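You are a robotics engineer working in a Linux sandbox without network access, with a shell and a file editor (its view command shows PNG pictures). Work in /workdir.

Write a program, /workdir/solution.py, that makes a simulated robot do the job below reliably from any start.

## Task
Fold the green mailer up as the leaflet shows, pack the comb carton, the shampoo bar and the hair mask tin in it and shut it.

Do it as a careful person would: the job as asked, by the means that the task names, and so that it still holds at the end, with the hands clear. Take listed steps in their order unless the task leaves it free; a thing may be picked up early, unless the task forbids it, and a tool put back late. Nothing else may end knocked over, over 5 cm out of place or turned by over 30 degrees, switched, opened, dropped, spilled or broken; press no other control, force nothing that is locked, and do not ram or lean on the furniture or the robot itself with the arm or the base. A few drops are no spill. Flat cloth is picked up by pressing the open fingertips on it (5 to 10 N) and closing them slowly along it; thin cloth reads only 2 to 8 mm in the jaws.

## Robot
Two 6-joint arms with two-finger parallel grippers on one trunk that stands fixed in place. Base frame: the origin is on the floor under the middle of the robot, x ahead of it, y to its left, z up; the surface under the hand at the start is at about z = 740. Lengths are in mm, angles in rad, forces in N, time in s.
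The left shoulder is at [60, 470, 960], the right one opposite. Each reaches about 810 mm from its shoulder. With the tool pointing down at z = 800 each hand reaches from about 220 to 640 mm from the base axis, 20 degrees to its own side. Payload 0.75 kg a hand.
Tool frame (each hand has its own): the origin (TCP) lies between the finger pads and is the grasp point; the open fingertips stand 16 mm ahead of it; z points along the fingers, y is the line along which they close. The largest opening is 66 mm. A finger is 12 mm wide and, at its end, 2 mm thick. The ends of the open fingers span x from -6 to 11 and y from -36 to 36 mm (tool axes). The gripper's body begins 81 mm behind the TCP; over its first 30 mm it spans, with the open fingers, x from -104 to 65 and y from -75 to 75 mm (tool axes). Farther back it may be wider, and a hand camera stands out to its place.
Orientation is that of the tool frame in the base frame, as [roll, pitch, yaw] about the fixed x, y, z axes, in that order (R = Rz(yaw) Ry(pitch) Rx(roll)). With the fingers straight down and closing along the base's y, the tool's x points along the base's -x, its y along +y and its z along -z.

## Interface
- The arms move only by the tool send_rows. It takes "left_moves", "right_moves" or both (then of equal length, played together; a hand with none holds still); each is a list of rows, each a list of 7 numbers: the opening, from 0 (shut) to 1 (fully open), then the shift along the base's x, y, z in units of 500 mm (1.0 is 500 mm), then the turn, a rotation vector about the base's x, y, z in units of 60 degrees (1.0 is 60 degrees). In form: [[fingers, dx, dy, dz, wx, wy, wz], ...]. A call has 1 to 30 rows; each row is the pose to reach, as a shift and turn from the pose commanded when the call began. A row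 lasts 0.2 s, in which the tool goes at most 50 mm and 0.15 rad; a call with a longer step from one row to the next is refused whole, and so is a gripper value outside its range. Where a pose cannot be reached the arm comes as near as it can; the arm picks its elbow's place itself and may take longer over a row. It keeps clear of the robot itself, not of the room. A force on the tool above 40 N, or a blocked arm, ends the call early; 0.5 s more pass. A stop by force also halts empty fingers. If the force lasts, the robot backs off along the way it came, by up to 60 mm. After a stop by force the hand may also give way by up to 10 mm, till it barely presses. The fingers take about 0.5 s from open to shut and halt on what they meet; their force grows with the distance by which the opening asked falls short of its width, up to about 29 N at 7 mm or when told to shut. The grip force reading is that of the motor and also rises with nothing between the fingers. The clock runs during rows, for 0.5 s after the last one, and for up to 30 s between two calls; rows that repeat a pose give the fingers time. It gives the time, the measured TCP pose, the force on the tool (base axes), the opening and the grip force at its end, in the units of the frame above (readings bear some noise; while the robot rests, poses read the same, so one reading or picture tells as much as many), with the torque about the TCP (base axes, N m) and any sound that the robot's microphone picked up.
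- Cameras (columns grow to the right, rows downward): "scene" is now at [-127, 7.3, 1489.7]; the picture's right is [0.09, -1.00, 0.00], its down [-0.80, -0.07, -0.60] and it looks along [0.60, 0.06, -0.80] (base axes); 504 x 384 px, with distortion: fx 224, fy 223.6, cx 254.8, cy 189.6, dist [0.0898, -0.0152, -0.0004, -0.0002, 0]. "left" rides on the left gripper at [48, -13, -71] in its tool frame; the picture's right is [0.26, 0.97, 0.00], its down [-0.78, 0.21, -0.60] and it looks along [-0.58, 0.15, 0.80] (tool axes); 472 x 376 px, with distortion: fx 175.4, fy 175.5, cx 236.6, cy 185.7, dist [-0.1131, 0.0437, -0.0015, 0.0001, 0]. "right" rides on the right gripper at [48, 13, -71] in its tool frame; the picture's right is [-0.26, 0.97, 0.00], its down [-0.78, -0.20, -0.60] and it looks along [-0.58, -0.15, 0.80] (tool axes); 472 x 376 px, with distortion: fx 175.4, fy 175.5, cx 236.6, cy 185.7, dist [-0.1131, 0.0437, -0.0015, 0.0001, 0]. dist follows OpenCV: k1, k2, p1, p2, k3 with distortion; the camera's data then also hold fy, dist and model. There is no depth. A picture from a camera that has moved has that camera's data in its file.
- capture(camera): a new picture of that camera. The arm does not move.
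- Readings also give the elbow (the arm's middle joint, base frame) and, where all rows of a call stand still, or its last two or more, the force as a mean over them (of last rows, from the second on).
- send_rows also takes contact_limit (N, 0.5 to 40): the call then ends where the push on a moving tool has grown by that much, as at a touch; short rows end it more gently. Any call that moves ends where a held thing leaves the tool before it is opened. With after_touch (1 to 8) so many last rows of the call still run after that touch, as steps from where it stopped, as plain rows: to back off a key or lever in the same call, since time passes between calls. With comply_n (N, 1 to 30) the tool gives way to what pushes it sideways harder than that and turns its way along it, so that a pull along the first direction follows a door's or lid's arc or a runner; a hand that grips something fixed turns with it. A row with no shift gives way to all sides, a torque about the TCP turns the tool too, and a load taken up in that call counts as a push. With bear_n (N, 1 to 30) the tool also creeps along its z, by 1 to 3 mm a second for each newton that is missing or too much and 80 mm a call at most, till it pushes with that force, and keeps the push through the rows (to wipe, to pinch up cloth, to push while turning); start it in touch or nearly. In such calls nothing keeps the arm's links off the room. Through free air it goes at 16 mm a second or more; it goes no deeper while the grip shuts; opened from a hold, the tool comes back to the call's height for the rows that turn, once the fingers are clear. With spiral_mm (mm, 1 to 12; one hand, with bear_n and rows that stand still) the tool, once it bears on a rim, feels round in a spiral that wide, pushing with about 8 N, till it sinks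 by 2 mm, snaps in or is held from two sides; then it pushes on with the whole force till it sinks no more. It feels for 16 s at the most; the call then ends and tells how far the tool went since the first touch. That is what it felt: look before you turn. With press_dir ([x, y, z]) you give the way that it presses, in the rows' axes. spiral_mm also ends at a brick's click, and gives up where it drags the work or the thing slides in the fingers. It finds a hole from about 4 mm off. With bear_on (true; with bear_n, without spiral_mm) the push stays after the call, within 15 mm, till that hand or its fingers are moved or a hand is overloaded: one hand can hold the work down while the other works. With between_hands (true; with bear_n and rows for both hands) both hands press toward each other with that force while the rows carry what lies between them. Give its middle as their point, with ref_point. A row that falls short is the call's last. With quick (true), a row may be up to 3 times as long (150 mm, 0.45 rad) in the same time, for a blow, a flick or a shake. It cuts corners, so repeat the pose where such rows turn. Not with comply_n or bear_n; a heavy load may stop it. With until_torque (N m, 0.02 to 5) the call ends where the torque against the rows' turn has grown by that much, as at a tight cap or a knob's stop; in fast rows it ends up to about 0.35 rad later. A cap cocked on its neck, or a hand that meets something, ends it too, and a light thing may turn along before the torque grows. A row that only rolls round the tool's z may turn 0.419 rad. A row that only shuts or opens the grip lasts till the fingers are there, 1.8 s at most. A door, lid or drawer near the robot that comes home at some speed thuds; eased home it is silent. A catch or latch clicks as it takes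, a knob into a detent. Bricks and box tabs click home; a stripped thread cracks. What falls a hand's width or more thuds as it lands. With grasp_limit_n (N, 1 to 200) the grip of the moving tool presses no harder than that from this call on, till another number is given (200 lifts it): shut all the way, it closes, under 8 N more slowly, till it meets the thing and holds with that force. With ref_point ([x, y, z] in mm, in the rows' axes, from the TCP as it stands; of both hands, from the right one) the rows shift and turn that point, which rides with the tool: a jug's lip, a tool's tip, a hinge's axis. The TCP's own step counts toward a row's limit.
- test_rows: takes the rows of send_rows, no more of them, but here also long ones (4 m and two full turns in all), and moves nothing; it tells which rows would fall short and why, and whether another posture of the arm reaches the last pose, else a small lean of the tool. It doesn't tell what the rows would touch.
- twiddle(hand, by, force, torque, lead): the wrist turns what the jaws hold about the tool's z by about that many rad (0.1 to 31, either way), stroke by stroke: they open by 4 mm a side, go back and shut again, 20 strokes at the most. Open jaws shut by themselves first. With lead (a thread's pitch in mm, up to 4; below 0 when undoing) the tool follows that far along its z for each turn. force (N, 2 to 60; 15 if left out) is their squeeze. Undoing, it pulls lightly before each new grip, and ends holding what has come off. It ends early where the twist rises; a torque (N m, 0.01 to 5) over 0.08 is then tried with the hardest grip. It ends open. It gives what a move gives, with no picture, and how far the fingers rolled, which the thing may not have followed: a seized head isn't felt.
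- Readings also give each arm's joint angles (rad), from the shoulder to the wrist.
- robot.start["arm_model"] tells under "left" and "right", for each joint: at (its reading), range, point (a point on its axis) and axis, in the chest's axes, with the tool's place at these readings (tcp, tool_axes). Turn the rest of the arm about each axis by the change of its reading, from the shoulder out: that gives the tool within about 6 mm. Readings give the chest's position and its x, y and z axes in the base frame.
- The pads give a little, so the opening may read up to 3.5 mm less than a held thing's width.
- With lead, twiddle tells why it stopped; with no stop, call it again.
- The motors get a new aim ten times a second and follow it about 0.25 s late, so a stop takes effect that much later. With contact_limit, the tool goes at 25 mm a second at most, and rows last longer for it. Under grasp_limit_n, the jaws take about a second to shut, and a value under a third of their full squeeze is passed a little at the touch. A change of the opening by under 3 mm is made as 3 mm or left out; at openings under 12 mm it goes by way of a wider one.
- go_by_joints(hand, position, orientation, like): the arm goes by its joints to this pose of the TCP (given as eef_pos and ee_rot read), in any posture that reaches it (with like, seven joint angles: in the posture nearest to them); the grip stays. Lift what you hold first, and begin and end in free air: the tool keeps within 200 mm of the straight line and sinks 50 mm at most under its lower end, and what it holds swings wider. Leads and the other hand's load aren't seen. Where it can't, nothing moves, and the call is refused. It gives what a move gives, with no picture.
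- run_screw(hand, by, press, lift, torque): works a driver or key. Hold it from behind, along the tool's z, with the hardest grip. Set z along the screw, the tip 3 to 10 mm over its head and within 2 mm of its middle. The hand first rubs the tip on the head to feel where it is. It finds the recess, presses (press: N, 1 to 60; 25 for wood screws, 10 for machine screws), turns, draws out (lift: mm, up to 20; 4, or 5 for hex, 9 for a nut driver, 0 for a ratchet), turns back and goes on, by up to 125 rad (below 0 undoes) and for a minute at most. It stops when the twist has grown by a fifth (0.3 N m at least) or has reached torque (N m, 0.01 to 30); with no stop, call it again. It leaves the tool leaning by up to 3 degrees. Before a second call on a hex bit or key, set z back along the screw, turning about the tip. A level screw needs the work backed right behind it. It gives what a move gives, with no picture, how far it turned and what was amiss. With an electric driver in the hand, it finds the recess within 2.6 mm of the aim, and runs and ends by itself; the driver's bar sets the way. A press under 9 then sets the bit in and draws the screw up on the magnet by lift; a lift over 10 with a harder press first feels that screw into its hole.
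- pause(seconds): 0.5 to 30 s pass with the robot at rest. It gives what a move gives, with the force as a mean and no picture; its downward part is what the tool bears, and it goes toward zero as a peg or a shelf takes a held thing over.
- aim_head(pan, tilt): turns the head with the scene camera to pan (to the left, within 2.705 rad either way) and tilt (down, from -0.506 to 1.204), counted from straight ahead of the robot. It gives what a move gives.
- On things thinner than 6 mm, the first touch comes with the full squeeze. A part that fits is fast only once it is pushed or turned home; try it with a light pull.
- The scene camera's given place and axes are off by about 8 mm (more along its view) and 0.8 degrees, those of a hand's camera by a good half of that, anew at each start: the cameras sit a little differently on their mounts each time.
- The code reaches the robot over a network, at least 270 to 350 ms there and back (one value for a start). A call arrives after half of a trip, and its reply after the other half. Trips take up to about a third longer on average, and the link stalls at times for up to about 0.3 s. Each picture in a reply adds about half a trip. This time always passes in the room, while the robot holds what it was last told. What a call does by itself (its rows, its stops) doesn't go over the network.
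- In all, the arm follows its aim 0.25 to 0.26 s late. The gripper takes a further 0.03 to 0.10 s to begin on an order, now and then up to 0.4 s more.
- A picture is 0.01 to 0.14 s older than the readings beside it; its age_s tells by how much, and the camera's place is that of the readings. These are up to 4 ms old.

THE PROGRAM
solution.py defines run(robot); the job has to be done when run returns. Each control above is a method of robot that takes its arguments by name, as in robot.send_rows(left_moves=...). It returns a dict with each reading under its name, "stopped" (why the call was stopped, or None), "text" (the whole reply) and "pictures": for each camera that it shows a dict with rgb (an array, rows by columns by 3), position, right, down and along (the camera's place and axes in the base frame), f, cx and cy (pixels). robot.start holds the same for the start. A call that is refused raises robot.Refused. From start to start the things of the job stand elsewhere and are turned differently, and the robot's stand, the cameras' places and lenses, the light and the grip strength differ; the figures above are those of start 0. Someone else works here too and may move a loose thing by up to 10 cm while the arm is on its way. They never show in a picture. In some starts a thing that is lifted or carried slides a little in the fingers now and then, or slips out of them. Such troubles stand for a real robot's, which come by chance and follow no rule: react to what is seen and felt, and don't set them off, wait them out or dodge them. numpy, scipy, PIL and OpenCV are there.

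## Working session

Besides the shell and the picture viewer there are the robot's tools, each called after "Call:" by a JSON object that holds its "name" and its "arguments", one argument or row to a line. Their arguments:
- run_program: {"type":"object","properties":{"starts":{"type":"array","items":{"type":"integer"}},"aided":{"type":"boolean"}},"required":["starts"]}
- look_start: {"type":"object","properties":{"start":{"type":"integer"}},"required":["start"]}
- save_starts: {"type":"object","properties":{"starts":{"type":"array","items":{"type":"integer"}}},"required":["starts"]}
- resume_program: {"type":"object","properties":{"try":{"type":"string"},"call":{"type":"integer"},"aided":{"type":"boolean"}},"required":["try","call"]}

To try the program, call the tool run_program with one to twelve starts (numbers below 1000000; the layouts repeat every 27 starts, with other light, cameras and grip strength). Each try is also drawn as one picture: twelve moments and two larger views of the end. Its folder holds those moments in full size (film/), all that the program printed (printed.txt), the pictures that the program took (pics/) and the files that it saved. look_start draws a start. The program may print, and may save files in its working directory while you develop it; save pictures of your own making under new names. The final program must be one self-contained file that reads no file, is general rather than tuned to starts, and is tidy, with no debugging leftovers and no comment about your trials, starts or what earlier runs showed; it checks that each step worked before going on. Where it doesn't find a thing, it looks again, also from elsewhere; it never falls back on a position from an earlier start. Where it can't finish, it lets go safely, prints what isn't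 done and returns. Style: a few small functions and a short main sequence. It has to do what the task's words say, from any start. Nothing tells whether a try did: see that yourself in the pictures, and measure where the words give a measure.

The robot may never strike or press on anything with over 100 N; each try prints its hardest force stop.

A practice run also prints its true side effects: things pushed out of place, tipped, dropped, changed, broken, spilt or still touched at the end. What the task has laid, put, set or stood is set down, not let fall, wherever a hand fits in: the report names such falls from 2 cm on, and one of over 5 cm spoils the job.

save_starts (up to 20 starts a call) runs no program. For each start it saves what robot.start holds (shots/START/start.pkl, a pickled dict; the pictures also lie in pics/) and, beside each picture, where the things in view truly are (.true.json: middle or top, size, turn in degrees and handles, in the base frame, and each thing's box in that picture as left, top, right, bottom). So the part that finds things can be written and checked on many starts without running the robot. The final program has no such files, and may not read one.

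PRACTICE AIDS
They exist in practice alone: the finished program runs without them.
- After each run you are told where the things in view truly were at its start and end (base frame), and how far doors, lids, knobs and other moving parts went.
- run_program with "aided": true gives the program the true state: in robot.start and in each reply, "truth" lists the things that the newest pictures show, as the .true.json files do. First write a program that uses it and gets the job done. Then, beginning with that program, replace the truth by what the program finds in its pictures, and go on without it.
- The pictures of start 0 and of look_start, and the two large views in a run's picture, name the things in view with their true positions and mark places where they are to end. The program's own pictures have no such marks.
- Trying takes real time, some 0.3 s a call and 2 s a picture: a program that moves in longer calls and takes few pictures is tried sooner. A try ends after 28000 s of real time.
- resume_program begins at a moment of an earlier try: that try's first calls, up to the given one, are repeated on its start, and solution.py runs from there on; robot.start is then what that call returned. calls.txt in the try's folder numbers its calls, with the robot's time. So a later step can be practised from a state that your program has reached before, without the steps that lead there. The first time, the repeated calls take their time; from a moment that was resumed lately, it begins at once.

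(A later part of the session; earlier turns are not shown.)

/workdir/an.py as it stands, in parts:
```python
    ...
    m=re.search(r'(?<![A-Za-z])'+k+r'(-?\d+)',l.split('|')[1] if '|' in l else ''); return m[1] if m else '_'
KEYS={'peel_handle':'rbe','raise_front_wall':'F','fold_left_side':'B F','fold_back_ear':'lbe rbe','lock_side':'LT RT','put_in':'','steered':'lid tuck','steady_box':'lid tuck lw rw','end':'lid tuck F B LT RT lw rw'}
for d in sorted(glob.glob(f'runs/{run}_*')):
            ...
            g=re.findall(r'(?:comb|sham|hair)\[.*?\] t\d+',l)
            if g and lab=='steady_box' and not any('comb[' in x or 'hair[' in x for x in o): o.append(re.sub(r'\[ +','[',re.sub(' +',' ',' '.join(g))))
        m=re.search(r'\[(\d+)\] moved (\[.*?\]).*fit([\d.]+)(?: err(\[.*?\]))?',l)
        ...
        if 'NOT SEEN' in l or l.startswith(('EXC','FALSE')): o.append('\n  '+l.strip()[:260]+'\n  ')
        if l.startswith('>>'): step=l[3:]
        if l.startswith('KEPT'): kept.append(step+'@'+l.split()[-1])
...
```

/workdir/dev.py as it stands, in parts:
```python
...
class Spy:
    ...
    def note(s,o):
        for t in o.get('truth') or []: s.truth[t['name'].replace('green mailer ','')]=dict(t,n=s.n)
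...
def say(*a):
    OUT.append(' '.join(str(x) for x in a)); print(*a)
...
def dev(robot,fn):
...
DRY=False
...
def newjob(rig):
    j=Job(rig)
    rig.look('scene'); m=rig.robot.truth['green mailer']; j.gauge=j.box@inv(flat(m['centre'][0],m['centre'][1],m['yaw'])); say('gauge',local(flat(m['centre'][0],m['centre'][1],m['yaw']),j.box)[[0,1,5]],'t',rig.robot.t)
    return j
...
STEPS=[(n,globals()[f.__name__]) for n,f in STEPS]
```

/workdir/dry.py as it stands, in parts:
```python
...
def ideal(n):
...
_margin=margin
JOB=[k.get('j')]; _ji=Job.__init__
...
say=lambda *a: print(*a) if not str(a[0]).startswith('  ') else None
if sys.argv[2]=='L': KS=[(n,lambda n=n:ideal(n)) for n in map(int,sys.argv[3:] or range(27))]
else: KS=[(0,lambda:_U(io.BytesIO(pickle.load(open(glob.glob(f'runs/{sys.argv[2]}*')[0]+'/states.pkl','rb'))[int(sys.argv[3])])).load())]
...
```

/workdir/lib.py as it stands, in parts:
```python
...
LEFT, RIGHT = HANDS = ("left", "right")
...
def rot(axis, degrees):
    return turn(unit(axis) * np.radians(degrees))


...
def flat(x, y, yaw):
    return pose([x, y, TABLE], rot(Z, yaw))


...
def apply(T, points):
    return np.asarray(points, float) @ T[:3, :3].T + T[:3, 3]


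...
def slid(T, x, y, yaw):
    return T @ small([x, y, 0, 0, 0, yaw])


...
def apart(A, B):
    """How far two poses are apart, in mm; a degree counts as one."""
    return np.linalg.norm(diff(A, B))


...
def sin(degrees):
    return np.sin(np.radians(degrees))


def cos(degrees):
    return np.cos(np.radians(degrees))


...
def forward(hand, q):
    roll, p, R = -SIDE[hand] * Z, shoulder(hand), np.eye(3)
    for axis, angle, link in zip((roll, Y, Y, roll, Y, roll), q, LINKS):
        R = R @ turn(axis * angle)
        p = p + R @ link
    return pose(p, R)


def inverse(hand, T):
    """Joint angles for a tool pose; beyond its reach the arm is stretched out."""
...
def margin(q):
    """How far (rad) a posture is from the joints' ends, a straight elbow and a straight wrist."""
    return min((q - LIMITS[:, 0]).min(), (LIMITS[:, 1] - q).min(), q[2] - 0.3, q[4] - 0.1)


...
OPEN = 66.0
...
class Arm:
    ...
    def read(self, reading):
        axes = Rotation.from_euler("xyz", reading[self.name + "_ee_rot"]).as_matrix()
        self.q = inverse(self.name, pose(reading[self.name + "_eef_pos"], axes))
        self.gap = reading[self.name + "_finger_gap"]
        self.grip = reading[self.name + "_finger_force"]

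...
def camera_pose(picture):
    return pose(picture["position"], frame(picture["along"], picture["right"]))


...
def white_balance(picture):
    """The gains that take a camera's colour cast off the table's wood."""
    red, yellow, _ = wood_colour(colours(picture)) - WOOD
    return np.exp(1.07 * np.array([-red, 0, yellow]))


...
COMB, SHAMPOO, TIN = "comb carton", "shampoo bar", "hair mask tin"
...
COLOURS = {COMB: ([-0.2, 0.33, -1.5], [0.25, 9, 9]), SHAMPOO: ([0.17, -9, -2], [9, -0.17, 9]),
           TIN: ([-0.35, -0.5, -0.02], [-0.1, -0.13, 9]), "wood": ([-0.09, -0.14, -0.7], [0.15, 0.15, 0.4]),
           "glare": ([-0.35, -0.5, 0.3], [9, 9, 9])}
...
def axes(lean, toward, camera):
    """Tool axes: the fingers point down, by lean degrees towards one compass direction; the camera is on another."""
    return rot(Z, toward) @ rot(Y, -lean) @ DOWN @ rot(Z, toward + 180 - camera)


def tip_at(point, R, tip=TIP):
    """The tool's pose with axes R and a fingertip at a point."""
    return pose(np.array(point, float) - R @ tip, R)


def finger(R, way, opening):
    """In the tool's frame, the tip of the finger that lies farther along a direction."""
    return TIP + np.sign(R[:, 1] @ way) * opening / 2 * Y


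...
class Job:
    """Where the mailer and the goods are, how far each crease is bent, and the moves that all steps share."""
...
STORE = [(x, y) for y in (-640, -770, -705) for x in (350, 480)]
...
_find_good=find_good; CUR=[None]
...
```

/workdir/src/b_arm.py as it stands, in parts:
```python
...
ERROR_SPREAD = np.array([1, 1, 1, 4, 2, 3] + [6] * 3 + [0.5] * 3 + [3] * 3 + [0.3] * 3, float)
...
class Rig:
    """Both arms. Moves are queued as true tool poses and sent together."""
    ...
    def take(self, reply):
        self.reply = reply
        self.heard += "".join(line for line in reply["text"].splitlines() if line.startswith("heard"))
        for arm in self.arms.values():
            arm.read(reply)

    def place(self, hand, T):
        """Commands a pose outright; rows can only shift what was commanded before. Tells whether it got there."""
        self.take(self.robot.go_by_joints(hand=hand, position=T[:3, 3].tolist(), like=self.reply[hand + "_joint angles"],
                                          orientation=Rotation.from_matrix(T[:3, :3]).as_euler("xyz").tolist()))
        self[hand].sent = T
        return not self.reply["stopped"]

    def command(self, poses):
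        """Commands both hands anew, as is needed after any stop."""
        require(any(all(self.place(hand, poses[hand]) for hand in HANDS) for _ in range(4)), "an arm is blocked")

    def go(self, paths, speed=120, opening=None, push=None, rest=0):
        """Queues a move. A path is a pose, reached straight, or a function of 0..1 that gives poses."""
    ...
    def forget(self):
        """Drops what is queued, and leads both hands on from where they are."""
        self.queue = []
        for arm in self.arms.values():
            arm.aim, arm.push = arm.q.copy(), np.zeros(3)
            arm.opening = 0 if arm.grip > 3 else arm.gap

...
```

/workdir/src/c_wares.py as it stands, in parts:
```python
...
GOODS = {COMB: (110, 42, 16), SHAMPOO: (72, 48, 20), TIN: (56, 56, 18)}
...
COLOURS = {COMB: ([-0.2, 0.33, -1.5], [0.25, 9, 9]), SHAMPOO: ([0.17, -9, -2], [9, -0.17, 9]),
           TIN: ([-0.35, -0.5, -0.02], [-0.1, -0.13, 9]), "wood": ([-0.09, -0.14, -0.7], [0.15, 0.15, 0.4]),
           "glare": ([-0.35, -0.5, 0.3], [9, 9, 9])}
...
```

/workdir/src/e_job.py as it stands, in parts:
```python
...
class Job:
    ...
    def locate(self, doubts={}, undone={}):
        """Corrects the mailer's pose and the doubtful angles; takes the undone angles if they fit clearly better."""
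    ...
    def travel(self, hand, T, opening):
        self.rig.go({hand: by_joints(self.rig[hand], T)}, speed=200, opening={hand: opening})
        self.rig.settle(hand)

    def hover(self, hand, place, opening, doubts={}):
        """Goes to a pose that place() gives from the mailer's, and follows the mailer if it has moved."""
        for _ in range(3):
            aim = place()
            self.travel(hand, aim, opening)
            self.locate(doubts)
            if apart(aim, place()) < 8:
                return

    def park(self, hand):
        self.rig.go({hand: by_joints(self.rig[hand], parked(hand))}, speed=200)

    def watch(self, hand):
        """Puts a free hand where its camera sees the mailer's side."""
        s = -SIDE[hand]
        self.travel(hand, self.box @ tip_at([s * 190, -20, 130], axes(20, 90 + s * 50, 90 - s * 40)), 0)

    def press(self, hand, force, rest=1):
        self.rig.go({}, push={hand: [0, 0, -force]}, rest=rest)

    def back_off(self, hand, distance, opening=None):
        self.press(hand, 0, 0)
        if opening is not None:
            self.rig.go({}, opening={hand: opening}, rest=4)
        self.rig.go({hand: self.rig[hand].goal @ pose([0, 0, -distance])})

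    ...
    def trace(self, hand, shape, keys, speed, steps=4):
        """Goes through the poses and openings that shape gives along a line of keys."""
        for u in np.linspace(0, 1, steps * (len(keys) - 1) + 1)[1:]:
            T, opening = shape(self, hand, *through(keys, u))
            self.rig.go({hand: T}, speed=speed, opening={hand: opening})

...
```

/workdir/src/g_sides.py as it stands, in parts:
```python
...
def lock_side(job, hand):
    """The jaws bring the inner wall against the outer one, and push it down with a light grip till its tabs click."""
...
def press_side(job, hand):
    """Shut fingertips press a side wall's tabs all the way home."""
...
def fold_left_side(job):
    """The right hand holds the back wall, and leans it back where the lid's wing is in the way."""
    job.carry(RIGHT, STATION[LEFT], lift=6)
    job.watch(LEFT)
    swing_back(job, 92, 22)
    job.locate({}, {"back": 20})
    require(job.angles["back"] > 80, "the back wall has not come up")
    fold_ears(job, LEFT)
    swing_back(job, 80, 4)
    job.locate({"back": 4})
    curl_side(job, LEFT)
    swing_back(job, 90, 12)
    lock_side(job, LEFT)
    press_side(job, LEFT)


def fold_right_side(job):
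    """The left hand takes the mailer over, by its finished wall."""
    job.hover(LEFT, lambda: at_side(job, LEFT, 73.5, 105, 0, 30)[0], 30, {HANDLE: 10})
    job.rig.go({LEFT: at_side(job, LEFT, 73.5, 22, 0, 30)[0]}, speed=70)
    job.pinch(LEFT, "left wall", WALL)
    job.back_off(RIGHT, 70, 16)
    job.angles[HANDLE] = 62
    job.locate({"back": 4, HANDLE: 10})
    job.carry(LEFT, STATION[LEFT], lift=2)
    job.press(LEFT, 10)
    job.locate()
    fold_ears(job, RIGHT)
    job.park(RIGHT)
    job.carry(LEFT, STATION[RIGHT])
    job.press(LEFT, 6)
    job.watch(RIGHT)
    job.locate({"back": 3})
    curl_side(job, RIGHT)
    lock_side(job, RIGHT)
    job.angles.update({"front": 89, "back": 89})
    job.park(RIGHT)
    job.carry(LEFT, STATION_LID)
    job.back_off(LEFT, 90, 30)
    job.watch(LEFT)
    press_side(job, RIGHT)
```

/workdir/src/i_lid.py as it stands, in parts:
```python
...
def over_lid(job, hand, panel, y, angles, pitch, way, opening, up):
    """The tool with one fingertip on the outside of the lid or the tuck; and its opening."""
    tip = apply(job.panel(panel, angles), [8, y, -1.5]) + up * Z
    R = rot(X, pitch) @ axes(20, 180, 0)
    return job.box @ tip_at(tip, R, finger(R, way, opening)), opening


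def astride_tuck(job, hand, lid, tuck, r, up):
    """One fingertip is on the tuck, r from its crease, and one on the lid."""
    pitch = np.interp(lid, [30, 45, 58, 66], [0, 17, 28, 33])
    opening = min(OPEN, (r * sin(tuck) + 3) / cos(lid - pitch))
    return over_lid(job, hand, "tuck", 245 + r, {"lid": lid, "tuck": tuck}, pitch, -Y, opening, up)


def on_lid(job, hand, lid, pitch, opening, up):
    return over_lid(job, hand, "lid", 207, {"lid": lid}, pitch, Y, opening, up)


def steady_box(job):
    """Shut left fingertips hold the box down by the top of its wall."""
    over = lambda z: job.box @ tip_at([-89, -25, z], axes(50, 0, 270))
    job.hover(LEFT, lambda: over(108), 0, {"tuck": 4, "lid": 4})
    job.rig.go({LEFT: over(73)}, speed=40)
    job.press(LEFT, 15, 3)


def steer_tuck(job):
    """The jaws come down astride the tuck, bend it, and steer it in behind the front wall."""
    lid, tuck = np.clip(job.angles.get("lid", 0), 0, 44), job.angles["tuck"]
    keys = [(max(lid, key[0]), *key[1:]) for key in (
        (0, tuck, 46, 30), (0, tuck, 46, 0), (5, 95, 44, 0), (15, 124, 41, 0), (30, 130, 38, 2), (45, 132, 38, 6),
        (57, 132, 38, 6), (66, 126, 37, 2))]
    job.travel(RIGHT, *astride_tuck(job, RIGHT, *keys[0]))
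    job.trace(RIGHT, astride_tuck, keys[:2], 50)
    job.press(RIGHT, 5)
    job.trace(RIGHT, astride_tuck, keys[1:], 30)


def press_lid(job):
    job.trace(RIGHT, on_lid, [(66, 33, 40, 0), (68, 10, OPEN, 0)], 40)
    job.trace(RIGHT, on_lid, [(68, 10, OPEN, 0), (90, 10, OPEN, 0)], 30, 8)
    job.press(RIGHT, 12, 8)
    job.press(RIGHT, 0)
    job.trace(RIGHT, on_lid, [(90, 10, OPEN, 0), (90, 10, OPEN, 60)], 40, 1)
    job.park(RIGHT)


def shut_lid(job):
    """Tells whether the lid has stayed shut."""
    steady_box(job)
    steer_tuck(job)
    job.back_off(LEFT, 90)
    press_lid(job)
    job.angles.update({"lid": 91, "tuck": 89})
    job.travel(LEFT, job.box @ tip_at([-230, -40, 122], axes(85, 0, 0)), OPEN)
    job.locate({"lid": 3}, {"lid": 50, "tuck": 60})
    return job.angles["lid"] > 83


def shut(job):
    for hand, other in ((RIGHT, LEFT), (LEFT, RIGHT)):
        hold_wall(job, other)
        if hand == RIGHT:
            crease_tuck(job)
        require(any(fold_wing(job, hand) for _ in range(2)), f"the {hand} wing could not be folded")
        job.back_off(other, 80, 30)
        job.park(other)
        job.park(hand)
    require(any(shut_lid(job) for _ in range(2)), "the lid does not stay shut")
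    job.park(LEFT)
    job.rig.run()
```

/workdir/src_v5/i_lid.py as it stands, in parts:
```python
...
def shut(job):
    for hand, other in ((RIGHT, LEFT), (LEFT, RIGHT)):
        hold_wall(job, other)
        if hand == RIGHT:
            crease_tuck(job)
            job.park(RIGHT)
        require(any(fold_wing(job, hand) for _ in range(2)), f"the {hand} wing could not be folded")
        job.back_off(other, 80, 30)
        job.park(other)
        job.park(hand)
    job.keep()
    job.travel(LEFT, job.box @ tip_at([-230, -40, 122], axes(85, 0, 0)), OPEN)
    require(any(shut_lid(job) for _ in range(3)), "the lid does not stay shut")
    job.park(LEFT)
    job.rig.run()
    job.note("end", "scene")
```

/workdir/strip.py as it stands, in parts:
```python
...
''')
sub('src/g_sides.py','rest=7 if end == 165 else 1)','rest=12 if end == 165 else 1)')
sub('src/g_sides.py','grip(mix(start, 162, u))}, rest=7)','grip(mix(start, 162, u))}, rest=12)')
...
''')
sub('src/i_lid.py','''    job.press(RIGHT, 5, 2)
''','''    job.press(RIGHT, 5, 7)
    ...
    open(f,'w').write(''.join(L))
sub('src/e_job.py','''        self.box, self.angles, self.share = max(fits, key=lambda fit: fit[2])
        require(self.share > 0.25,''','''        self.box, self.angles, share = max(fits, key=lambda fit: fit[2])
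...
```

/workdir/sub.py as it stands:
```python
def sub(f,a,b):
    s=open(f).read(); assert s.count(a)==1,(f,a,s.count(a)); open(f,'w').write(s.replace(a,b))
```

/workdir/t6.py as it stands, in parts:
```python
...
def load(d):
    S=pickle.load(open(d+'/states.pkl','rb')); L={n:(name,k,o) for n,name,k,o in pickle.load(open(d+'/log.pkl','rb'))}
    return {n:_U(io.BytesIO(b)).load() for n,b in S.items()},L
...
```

```bash
cd /workdir; cat > t8.py <<'EOF'
exec(open('lib.py').read())
class J: 
    angles={'back':89,'front':89}
    panel=Job.panel
def ol(job, panel, y, angles, pitch, way, opening, up,lean,x):
    tip = apply(job.panel(panel, angles), [x, y, -1.5]) + up * Z
    R = rot(X, pitch) @ axes(lean, 180, 0)
    return job.box @ tip_at(tip, R, finger(R, way, opening))
for lean,x in ((20,20),(20,8),(28,12),(35,12),(42,12)):
  for box in (flat(420,-25,-83),flat(432,-20,-80),flat(445,-10,-80),flat(405,-35,-92)):
    j=J(); j.box=box; r=[]
    for lid,tuck,rr,up in ((0,63,46,30),(0,63,46,0),(5,95,44,0),(30,130,38,2),(57,132,38,6),(66,126,37,2)):
        pitch = np.interp(lid, [30, 45, 58, 66], [0, 17, 28, 33]); o=min(OPEN, (rr * sin(tuck) + 3) / cos(lid - pitch))
        r.append(margin(inverse(RIGHT,ol(j,'tuck',245+rr,{'lid':lid,'tuck':tuck},pitch,-Y,o,up,lean,x))))
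    for lid,p,o,up in ((68,10,66,0),(90,10,66,0),(90,10,66,60)): r.append(margin(inverse(RIGHT,ol(j,'lid',207,{'lid':lid},p,Y,o,up,lean,x))))
    print(lean,x,(100*np.array(r)).astype(int),end=' | ' )
  print()
import glob,json
miss=[]
for n in range(27):
    st=pickle.load(open(f'shots/{n}/start.pkl','rb')); p=st['pictures']['scene']; p={**p,'rgb':p['rgb']*white_balance(p)}
    t=json.load(open(glob.glob(f'shots/{n}/pics/*scene.true.json')[0])); t=[x for x in (t if isinstance(t,list) else t.get('things',t)) if x['name']==TIN]
    row=[]
    for low in (-0.02,-0.45):
        COLOURS[TIN][0][2]=low; F=_find_good(TIN,p,camera_pose(p)); row.append(None if F is None else int(np.linalg.norm(F[:2,3]-t[0]['centre'][:2])) if t else 'ghost')
    miss.append(tuple(row))
print(miss)
EOF
python3 t8.py
```

```text
20 20 [28 44 51 57 29 16 57 49 64] | 20 20 [-10  17  42  50  30  14  62  54  68] | 20 20 [-10 -10  25  43  34  17  63  57  70] | 20 20 [63 62 65 67 32 27 51 42 58] | 
20 8 [16 35 48 54 31 18 59 51 66] | 20 8 [-10 -10  38  47  32  16  63  55  70] | 20 8 [-10 -10  11  40  36  19  61  58  67] | 20 8 [57 59 62 64 35 29 53 44 60] | 
28 12 [48 51 56 60 16 -2 47 40 54] | 28 12 [23 39 47 53 20  1 53 46 59] | 28 12 [-10   9  38  47  24   4  57  49  62] | 28 12 [69 67 69 70 13  8 36 28 43] | 
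35 12 [57 57 59 62 13  3 43 37 48] | 35 12 [45 47 51 56 20  8 50 44 54] | 35 12 [21 37 44 50 23  9 53 46 57] | 35 12 [74 72 73 66 -1  0 27 21 33] | 
42 12 [62 60 62 63 23 -4 44 41 47] | 42 12 [52 51 54 57 30 12 51 47 54] | 42 12 [43 43 47 51 31 22 53 49 56] | 42 12 [78 75 72 60  7 13 27 24 29] | 
[(18, 18), (18, 18), (7, 8), (18, 18), (4, 4), (4, 4), (6, 6), (13, 13), (16, 17), (10, 10), (23, 23), (3, 4), (8, 8), (11, 11), (16, 16), (14, 14), (16, 16), (6, 6), (11, 9), (10, 10), (19, 19), (20, 20), (5, 5), (9, 9), (13, 12), (13, 13), (12, 12)]
```

```bash
cd /workdir; python3 - <<'EOF'
from sub import sub
sub('src/c_wares.py','[-0.35, -0.5, -0.02]','[-0.35, -0.5, -0.45]')
sub('src/b_arm.py','arm.opening = 0 if arm.grip > 3 else arm.gap','arm.opening = 0 if arm.grip > 3 else np.clip(arm.gap, 0, OPEN)')
sub('src/b_arm.py','''        self.take(self.robot.go_by_joints(hand=hand, position=T[:3, 3].tolist(), like=self.reply[hand + "_joint angles"],
                                          orientation=Rotation.from_matrix(T[:3, :3]).as_euler("xyz").tolist()))
        self[hand].sent = T
        return not self.reply["stopped"]
''','''        try:
            self.take(self.robot.go_by_joints(
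                hand=hand, position=T[:3, 3].tolist(), like=self.reply[hand + "_joint angles"],
                orientation=Rotation.from_matrix(T[:3, :3]).as_euler("xyz").tolist()))
        except self.robot.Refused:
            self[hand].sent = forward(hand, self[hand].q)
            return True
        self[hand].sent = T
        return not self.reply["stopped"]
''')
sub('src/b_arm.py','Tells whether it got there."""','False if it was stopped."""')
sub('src/e_job.py','''    def hover(self, hand, place, opening, doubts={}):''','''    def hover(self, hand, place, opening, doubts={}, undone={}):''')
sub('src/e_job.py','''            self.locate(doubts)
''','''            self.locate(doubts, undone)
''')
sub('src/g_sides.py','''    lock_side(job, LEFT)
    press_side(job, LEFT)
''','''    lock_side(job, LEFT)
''')
sub('src/g_sides.py','''    press_side(job, RIGHT)
''','''    press_side(job, RIGHT)
    job.park(RIGHT)
    press_side(job, LEFT)
    job.watch(LEFT)
''')
sub('src/i_lid.py','''[8, y, -1.5]) + up * Z
    R = rot(X, pitch) @ axes(20, 180, 0)''','''[14, y, -1.5]) + up * Z
    R = rot(X, pitch) @ axes(np.interp(angles["lid"], [0, 30], [34, 20]), 180, 0)''')
s=open('src/i_lid.py').read()
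a=s.index('def steady_box'); b=s.index('def steer_tuck')
s=s[:a]+s[b:]
a=s.index('def steer_tuck'); b=s.index('def shut(job)')
s=s[:a]+'''def steer_tuck(job):
    """The left fingertips hold the box down; the right jaws, astride the tuck, steer it in behind the front wall."""
    on_wall = lambda z: job.box @ tip_at([-90, -25, z], axes(50, 0, 270))
    job.hover(LEFT, lambda: on_wall(108), 0, {"tuck": 4, "lid": 4})
    job.rig.go({LEFT: on_wall(73)}, speed=40)
    job.press(LEFT, 15, 3)
    lid, tuck = np.clip(job.angles["lid"], 0, 44), job.angles["tuck"]
    keys = [(max(lid, key[0]), *key[1:]) for key in (
        (0, tuck, 46, 30), (0, tuck, 46, 0), (5, 95, 44, 0), (15, 124, 41, 0), (30, 130, 38, 2), (45, 132, 38, 6),
        (57, 132, 38, 6), (66, 126, 37, 2))]
    job.travel(RIGHT, *astride_tuck(job, RIGHT, *keys[0]))
    job.trace(RIGHT, astride_tuck, keys[:2], 50)
    job.press(RIGHT, 5)
    job.trace(RIGHT, astride_tuck, keys[1:], 30)
    job.trace(RIGHT, on_lid, [(66, 33, 40, 0), (68, 10, OPEN, 0)], 40)
    job.press(LEFT, 0, 3)
    job.rig.go({LEFT: on_wall(88)}, speed=20, rest=2)
    job.back_off(LEFT, 70)


def press_lid(job):
    """Presses the lid home from where the right hand is. Tells whether it has stayed shut."""
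    job.trace(RIGHT, on_lid, [(68, 10, OPEN, 0), (90, 10, OPEN, 0)], 30, 8)
    job.press(RIGHT, 12, 8)
    job.press(RIGHT, 0)
    job.trace(RIGHT, on_lid, [(90, 10, OPEN, 0), (90, 10, OPEN, 60)], 40, 1)
    job.park(RIGHT)
    job.angles.update({"lid": 91, "tuck": 89})
    job.hover(LEFT, lambda: job.box @ tip_at([-230, -40, 122], axes(85, 0, 0)), OPEN, {"lid": 8}, {"lid": 50, "tuck": 60})
    return job.angles["lid"] > 87.5


def shut_lid(job):
    """Steers the tuck in unless it is in already, and presses the lid. Tells whether that has stayed shut."""
    if job.angles.get("lid", 0) < 65:
        steer_tuck(job)
    else:
        job.travel(RIGHT, *on_lid(job, RIGHT, 68, 10, OPEN, 20))
    return press_lid(job)


'''+s[b:]
s=s.replace('any(shut_lid(job) for _ in range(2))','any(shut_lid(job) for _ in range(3))')
open('src/i_lid.py','w').write(s)
open('dev.py','a').write('''_go0=Rig.go; MG={}
def _go1(self,paths,*a,**k):
    n0=len(self.queue); _go0(self,paths,*a,**k)
    for h in paths:
        q=min((row[h][0] for row in self.queue[n0:]),key=margin)
        if margin(q)<0.1 and not DRY:
            f=sys._getframe(1)
            while f.f_code.co_name in('travel','hover','trace','park','back_off','watch','carry','tilt'): f=f.f_back
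            say('MARGIN',f.f_code.co_name,h[0],'%.2f'%margin(q),np.degrees(q).astype(int))
Rig.go=_go1
''')
sub('an.py',"        if l.startswith('>>')","        if l.startswith('MARGIN') and not l.split()[1] in 'grasp pick shift set_down peel_handle'.split(): o.append('M:'+'/'.join(l.split()[1:4]))\n        if l.startswith('>>')")
sub('an.py',"'steady_box':'lid tuck lw rw'","'steer_tuck':'lid tuck lw rw','press_side':'LT RT'")
sub('an.py',"lab=='steady_box'","lab=='steer_tuck'")
EOF
cat > e40.py <<'EOF'
def main(rig,j=None):
    j=j or newjob(rig)
    for name,step in STEPS[globals().get('FROM',0):]: step(j)
    if not DRY: j.note('end','scene',LEFT,RIGHT)
def run(robot): dev(robot,main)
EOF
python3 dry.py e40.py L 0 | tail -18 | cut -c1-220
cat > mc.py <<'EOF'
# mc.py N : least joint margins per function, with random calibration errors and a mailer that lies a little off
import sys,glob,pickle,json
N=int(sys.argv[1]); sys.argv=['dry.py','e40.py','L']
s=open('dry.py').read(); exec(s[:s.index("if sys.argv[2]=='L'")])
Rig.go=_go0; rng=np.random.default_rng(1); RES={}
def run0(self,**o):
    self.queue=[]
    for h in HANDS: self[h].q=self[h].aim.copy()
Rig.run=run0; tell=lambda *a,**k:None; say=lambda *a:None
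def caller():
    f=sys._getframe(2)
    while f.f_code.co_name in('travel','hover','trace','park','back_off','watch','carry','tilt'): f=f.f_back
    return '%s:%d'%(f.f_code.co_name,f.f_lineno)
M=[9,None]
def margin(q):
    m=_margin(q)
    if sys._getframe(1).f_code.co_name=='go':
        if m<M[0]: M[:]=m,q
        return 1
    return m
def go(self,paths,*a,**k):
    M[:]=9,None; c=caller()
    try: _go0(self,paths,*a,**k)
    except Failed: M[0]=-1
    if M[1] is not None: RES.setdefault(c+' '+''.join(h[0] for h in paths),[]).append(tuple(M))
Rig.go=go
def loc(self,*a):
    if not hasattr(self,'nom') or apart(self.box,self.last)>15: self.nom=self.box
    self.box=self.last=slid(self.nom,*(rng.normal(size=3)*[7,7,3.5])) if rng.random()<0.5 else self.box
Job.locate=loc
for i in range(N):
    k=ideal(i%27); j=k['j']; JOB[0]=j
    for h in HANDS: j.rig[h].errors=rng.normal(size=18)*ERROR_SPREAD*np.r_[[.7]*6,[.5]*12]
    j.goods={g:flat(*sp,rng.uniform(0,180)) for g,sp in zip(GOODS,[(350,-770),(350,-640),(480,-640)])}; j.bare=STORE
    try:
        for name,step in STEPS[1:]: step(j)
    except Failed as e: print(i,e)
for c,v in RES.items():
    m=np.array([x[0] for x in v])
    if m.min()<0.08: print(c,'n',len(m),'bad',(m<0.02).sum(),'min %.2f med %.2f'%(m.min(),np.median(m)),np.degrees(v[m.argmin()][1]).astype(int))
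EOF
time python3 mc.py 54
```

```text
  238s before curl_side {'l.fing-front': 0} 
  255s before lock_side {'l.low': 19, 'r.mount-right front ear': 9} 
  277s before fold_right_side {'l.rail-left inner': 9} 
  298s before fold_front_ear {'hh': 24, 'r.fing-right wing': 9} 
  333s before curl_side {'hh': 26, 'r.fing-front': 0, 'r.fing-right wing': 9, 'r.rail-tuck': 4, 'l.fing-front': 0} 
  348s before lock_side {'r.low': 19} 
  377s before press_side {'r.rail-right inner': 9, 'l.cam-lid': 0, 'l.cam-left wing': 1} 
  417s before pack_good {'r.rail-lid': 0, 'r.fing-front': 8, 'r.fing-lid': 6} 
  482s before crease_tuck {'l.fing-front': 4} 
  505s before fold_wing {'r.rail-right wing': 5, 'r.fing-tuck': 0} 
FALSE fold_wing
  520s before fold_wing {'r.fing-right wing': 0, 'r.rail-right wing': 0, 'r.fing-lid': 1, 'r.cam-right wing': 5, 'r.mount-right wing': 2} 
FALSE fold_wing
  554s before fold_wing {'r.fing-right wing': 0, 'r.rail-right wing': 0, 'r.fing-lid': 1, 'r.cam-right wing': 5, 'r.mount-right wing': 2, 'r.fing-front': 4} 
FALSE fold_wing
  569s before fold_wing {'l.fing-left wing': 0, 'l.rail-left wing': 0, 'l.fing-lid': 1, 'l.cam-left wing': 5, 'l.mount-left wing': 2} 
FALSE fold_wing
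  593s before shut_lid {'l.fing-left wing': 0, 'l.rail-left wing': 0, 'l.fing-lid': 1, 'l.cam-left wing': 5, 'l.mount-left wing': 2} Traceback (most recent call last):
  File "/workdir/dry.py", line 61, in <module>
    try: main(**k); tell(k['rig'],'end'); print(n,'rows time %.0f'%(ROWS[0]*.2))
         ~~~~^^^^^
  File "/tmp/dry_src.py", line 1774, in main
    for name,step in STEPS[globals().get('FROM',0):]: step(j)
                                                      ~~~~^^^
  File "/tmp/dry_src.py", line 1756, in g
    r=f(job,*a,**k)
  File "/tmp/dry_src.py", line 1607, in shut
    require(any(shut_lid(job) for _ in range(3)), "the lid does not stay shut")
            ~~~^^^^^^^^^^^^^^^^^^^^^^^^^^^^^^^^^
  File "/tmp/dry_src.py", line 1607, in <genexpr>
    require(any(shut_lid(job) for _ in range(3)), "the lid does not stay shut")
                ~~~~~~~~^^^^^
  File "/tmp/dry_src.py", line 1756, in g
    r=f(job,*a,**k)
  File "/tmp/dry_src.py", line 1592, in shut_lid
    steer_tuck(job)
    ~~~~~~~~~~^^^^^
  File "/tmp/dry_src.py", line 1756, in g
    r=f(job,*a,**k)
  File "/tmp/dry_src.py", line 1563, in steer_tuck
    lid, tuck = np.clip(job.angles["lid"], 0, 44), job.angles["tuck"]
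                        ~~~~~~~~~~^^^^^^^
KeyError: 'lid'
Traceback (most recent call last):
  File "/workdir/mc.py", line 36, in <module>
    for name,step in STEPS[1:]: step(j)
                                ~~~~^^^
  File "/tmp/dry_src.py", line 1756, in g
    r=f(job,*a,**k)
  File "/tmp/dry_src.py", line 1607, in shut
    require(any(shut_lid(job) for _ in range(3)), "the lid does not stay shut")
            ~~~^^^^^^^^^^^^^^^^^^^^^^^^^^^^^^^^^
  File "/tmp/dry_src.py", line 1607, in <genexpr>
    require(any(shut_lid(job) for _ in range(3)), "the lid does not stay shut")
                ~~~~~~~~^^^^^
  File "/tmp/dry_src.py", line 1756, in g
    r=f(job,*a,**k)
  File "/tmp/dry_src.py", line 1592, in shut_lid
    steer_tuck(job)
    ~~~~~~~~~~^^^^^
  File "/tmp/dry_src.py", line 1756, in g
    r=f(job,*a,**k)
  File "/tmp/dry_src.py", line 1563, in steer_tuck
    lid, tuck = np.clip(job.angles["lid"], 0, 44), job.angles["tuck"]
                        ~~~~~~~~~~^^^^^^^
KeyError: 'lid'

real	0m3.205s
user	0m3.321s
sys	0m0.056s
```

```bash
cd /workdir && ls && wc -l src/*.py && cat src/i_lid.py && cat src/j_main.py
```

```text
an.py
an4.py
an5.py
best.py
build.sh
cal.pkl
cal1.py
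cal2.pkl
cal2.py
calls.py
cam.py
chk.py
dev.py
dev0.py
dev_v5.py
dry.py
e1.py
e10.py
e11.py
e12.py
e13.py
e14.py
e15.py
e16.py
e17.py
e18.py
e19.py
e2.py
e20.py
e21.py
e22.py
e23.py
e24.py
e25.py
e26.py
e27.py
e28.py
e29.py
e3.py
e30.py
e31.py
e32.py
e33.py
e34.py
e35.py
e36.py
e37.py
e38.py
e39.py
e4.py
e40.py
e41.py
e42.py
e43.py
e44.py
e45.py
e46.py
e47.py
e48.py
e49.py
e5.py
e50.py
e51.py
e52.py
e53.py
e54.py
e55.py
e56.py
e57.py
e6.py
e7.py
e8.py
e9.py
go.sh
hand.py
jt.py
kin.py
last.sh
lay.py
lay2.py
lf.py
lg.py
lib.py
ll.sh
lo.sh
m1.py
m2.py
m3.py
mc.py
mont.py
pics
pv.sh
res.py
runs
scan.py
shots
solution.py
src
src_v1
src_v2
src_v3
src_v4
src_v5
start0
strip.py
sub.py
sweep.py
t.py
t2.py
t3.py
t4.py
t5.py
t6.py
t7.py
t8.py
tpl.pkl
tpl0.py
v
vis.py
xlib.py
xlib0.py
  162 src/a_geom.py
  205 src/b_arm.py
   39 src/c_model.py
  124 src/c_see.py
  121 src/c_track.py
   55 src/c_wares.py
  121 src/d_cal.py
  114 src/e_job.py
  133 src/f_walls.py
  168 src/g_sides.py
  242 src/h_pack.py
  125 src/i_lid.py
   36 src/j_main.py
 1645 total


# ----------------------------------------------------------------- the lid

STATION_LID = flat(405, -15, -90)


def hold_wall(job, hand):
    grip = lambda out: job.box @ tip_at([-SIDE[hand] * 88.5, -30, 54], axes(26, 90, 90)) @ pose([0, 0, -out])
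    job.hover(hand, lambda: grip(65), 36)
    job.rig.go({hand: grip(0)}, speed=60)
    job.pinch(hand, hand + " wall", WALL)
    job.press(hand, 10)


def crease_tuck(job):
    """Bends the tuck by its right edge, only so far that it will bear on the front wall and keep the lid shut."""
    rig = job.rig
    grip = lambda angle, out=0: job.box @ job.panel("tuck", {"tuck": angle}) @ tip_at(
        [51, 270, 1.5], axes(90, 210, 120)) @ pose([0, 0, -out])
    job.travel(RIGHT, grip(0, 60), 50)
    rig.go({RIGHT: grip(0)}, speed=60)
    job.pinch(RIGHT, "tuck")
    job.angles["tuck"] = 63
    rig.go({RIGHT: lambda u: grip(120 * u)}, rest=6)
    rig.go({RIGHT: lambda u: grip(mix(120, 65, u))})
    job.pinch(RIGHT, "tuck")
    rig.go({}, opening={RIGHT: 20}, rest=2)
    rig.go({RIGHT: grip(65, 70)})
    job.park(RIGHT)


def at_wing(job, hand, angle, out=0):
    """The tool, from the side, with its front fingertip on a wing and the other behind the lid; and its opening."""
    s, wing = -SIDE[hand], hand + " wing"
    tip = apply(job.panel(wing, {wing: angle}), [s * 128, 184, -1.5])
    R, opening = axes(75, 90 + 90 * s, 90 + 90 * s), np.clip(64 - tip[1] + (175 - angle) / 6, 0, OPEN)
    return job.box @ tip_at(tip, R, finger(R, -Y, opening)) @ pose([0, 0, -out]), opening


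def fold_wing(job, hand):
    """A finger sweeps the wing round; then the jaws squeeze it against the lid. Tells whether they had it."""
    job.travel(hand, *at_wing(job, hand, -25, 50))
    job.trace(hand, at_wing, [(-25, 50), (-25, 0)], 70, 1)
    job.trace(hand, at_wing, [(-25,), (175,)], 70, 20)
    job.rig.go({}, opening={hand: 0}, rest=11)
    job.rig.run()
    folded = 5.5 < job.rig[hand].gap < 14
    job.trace(hand, at_wing, [(175,), (95,)], 120, 8)
    job.angles[hand + " wing"] = 96 * folded
    job.trace(hand, at_wing, [(95, 0), (95, 60)], 120, 1)
    return folded


def over_lid(job, hand, panel, y, angles, pitch, way, opening, up):
    """The tool with one fingertip on the outside of the lid or the tuck; and its opening."""
    tip = apply(job.panel(panel, angles), [14, y, -1.5]) + up * Z
    R = rot(X, pitch) @ axes(np.interp(angles["lid"], [0, 30], [34, 20]), 180, 0)
    return job.box @ tip_at(tip, R, finger(R, way, opening)), opening


def astride_tuck(job, hand, lid, tuck, r, up):
    """One fingertip is on the tuck, r from its crease, and one on the lid."""
    pitch = np.interp(lid, [30, 45, 58, 66], [0, 17, 28, 33])
    opening = min(OPEN, (r * sin(tuck) + 3) / cos(lid - pitch))
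    return over_lid(job, hand, "tuck", 245 + r, {"lid": lid, "tuck": tuck}, pitch, -Y, opening, up)


def on_lid(job, hand, lid, pitch, opening, up):
    return over_lid(job, hand, "lid", 207, {"lid": lid}, pitch, Y, opening, up)


def steer_tuck(job):
    """The left fingertips hold the box down; the right jaws, astride the tuck, steer it in behind the front wall."""
    on_wall = lambda z: job.box @ tip_at([-90, -25, z], axes(50, 0, 270))
    job.hover(LEFT, lambda: on_wall(108), 0, {"tuck": 4, "lid": 4})
    job.rig.go({LEFT: on_wall(73)}, speed=40)
    job.press(LEFT, 15, 3)
    lid, tuck = np.clip(job.angles["lid"], 0, 44), job.angles["tuck"]
    keys = [(max(lid, key[0]), *key[1:]) for key in (
        (0, tuck, 46, 30), (0, tuck, 46, 0), (5, 95, 44, 0), (15, 124, 41, 0), (30, 130, 38, 2), (45, 132, 38, 6),
        (57, 132, 38, 6), (66, 126, 37, 2))]
    job.travel(RIGHT, *astride_tuck(job, RIGHT, *keys[0]))
    job.trace(RIGHT, astride_tuck, keys[:2], 50)
    job.press(RIGHT, 5)
    job.trace(RIGHT, astride_tuck, keys[1:], 30)
    job.trace(RIGHT, on_lid, [(66, 33, 40, 0), (68, 10, OPEN, 0)], 40)
    job.press(LEFT, 0, 3)
    job.rig.go({LEFT: on_wall(88)}, speed=20, rest=2)
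    job.back_off(LEFT, 70)


def press_lid(job):
    """Presses the lid home from where the right hand is. Tells whether it has stayed shut."""
    job.trace(RIGHT, on_lid, [(68, 10, OPEN, 0), (90, 10, OPEN, 0)], 30, 8)
    job.press(RIGHT, 12, 8)
    job.press(RIGHT, 0)
    job.trace(RIGHT, on_lid, [(90, 10, OPEN, 0), (90, 10, OPEN, 60)], 40, 1)
    job.park(RIGHT)
    job.angles.update({"lid": 91, "tuck": 89})
    job.hover(LEFT, lambda: job.box @ tip_at([-230, -40, 122], axes(85, 0, 0)), OPEN, {"lid": 8}, {"lid": 50, "tuck": 60})
    return job.angles["lid"] > 87.5


def shut_lid(job):
    """Steers the tuck in unless it is in already, and presses the lid. Tells whether that has stayed shut."""
    if job.angles.get("lid", 0) < 65:
        steer_tuck(job)
    else:
        job.travel(RIGHT, *on_lid(job, RIGHT, 68, 10, OPEN, 20))
    return press_lid(job)


def shut(job):
    for hand, other in ((RIGHT, LEFT), (LEFT, RIGHT)):
        hold_wall(job, other)
        if hand == RIGHT:
            crease_tuck(job)
        require(any(fold_wing(job, hand) for _ in range(2)), f"the {hand} wing could not be folded")
        job.back_off(other, 80, 30)
        job.park(other)
        job.park(hand)
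    require(any(shut_lid(job) for _ in range(3)), "the lid does not stay shut")
    job.park(LEFT)
    job.rig.run()


# ----------------------------------------------------------- main sequence

STEPS = [("setting the goods aside", set_aside), ("raising the front and back walls", raise_walls),
         ("folding the left side", fold_left_side), ("folding the right side", fold_right_side),
         ("packing the goods", pack), ("shutting the lid", shut)]


def let_go(rig, hand):
    """Lowers a held good till it stands, opens the jaws, and takes the hand out of the way."""
    arm = rig[hand]
    if arm.opening == 0 and arm.gap > 30:
        with suppress(Stopped):
            rig.go({hand: raised(arm.goal, TABLE + 22 - arm.goal[2, 3])}, speed=40)
            rig.run(contact_limit=8)
    rig.go({}, opening={hand: min(OPEN, arm.gap + 12)}, rest=4)
    rig.go({hand: arm.goal @ pose([0, 0, -90])})
    rig.go({hand: by_joints(arm, parked(hand))})
    rig.run()


def run(robot):
    rig, steps = Rig(robot), list(STEPS)
    try:
        job = Job(rig)
        while steps:
            steps[0][1](job)
            steps.pop(0)
        print("The mailer is folded, packed and shut.")
    except (Failed, robot.Refused) as trouble:
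        print(f"Stopped: {trouble}. Not done: {', '.join(name for name, _ in steps)}.")
        for hand in HANDS:
            rig.forget()
            with suppress(Failed, robot.Refused):
                let_go(rig, hand)
```

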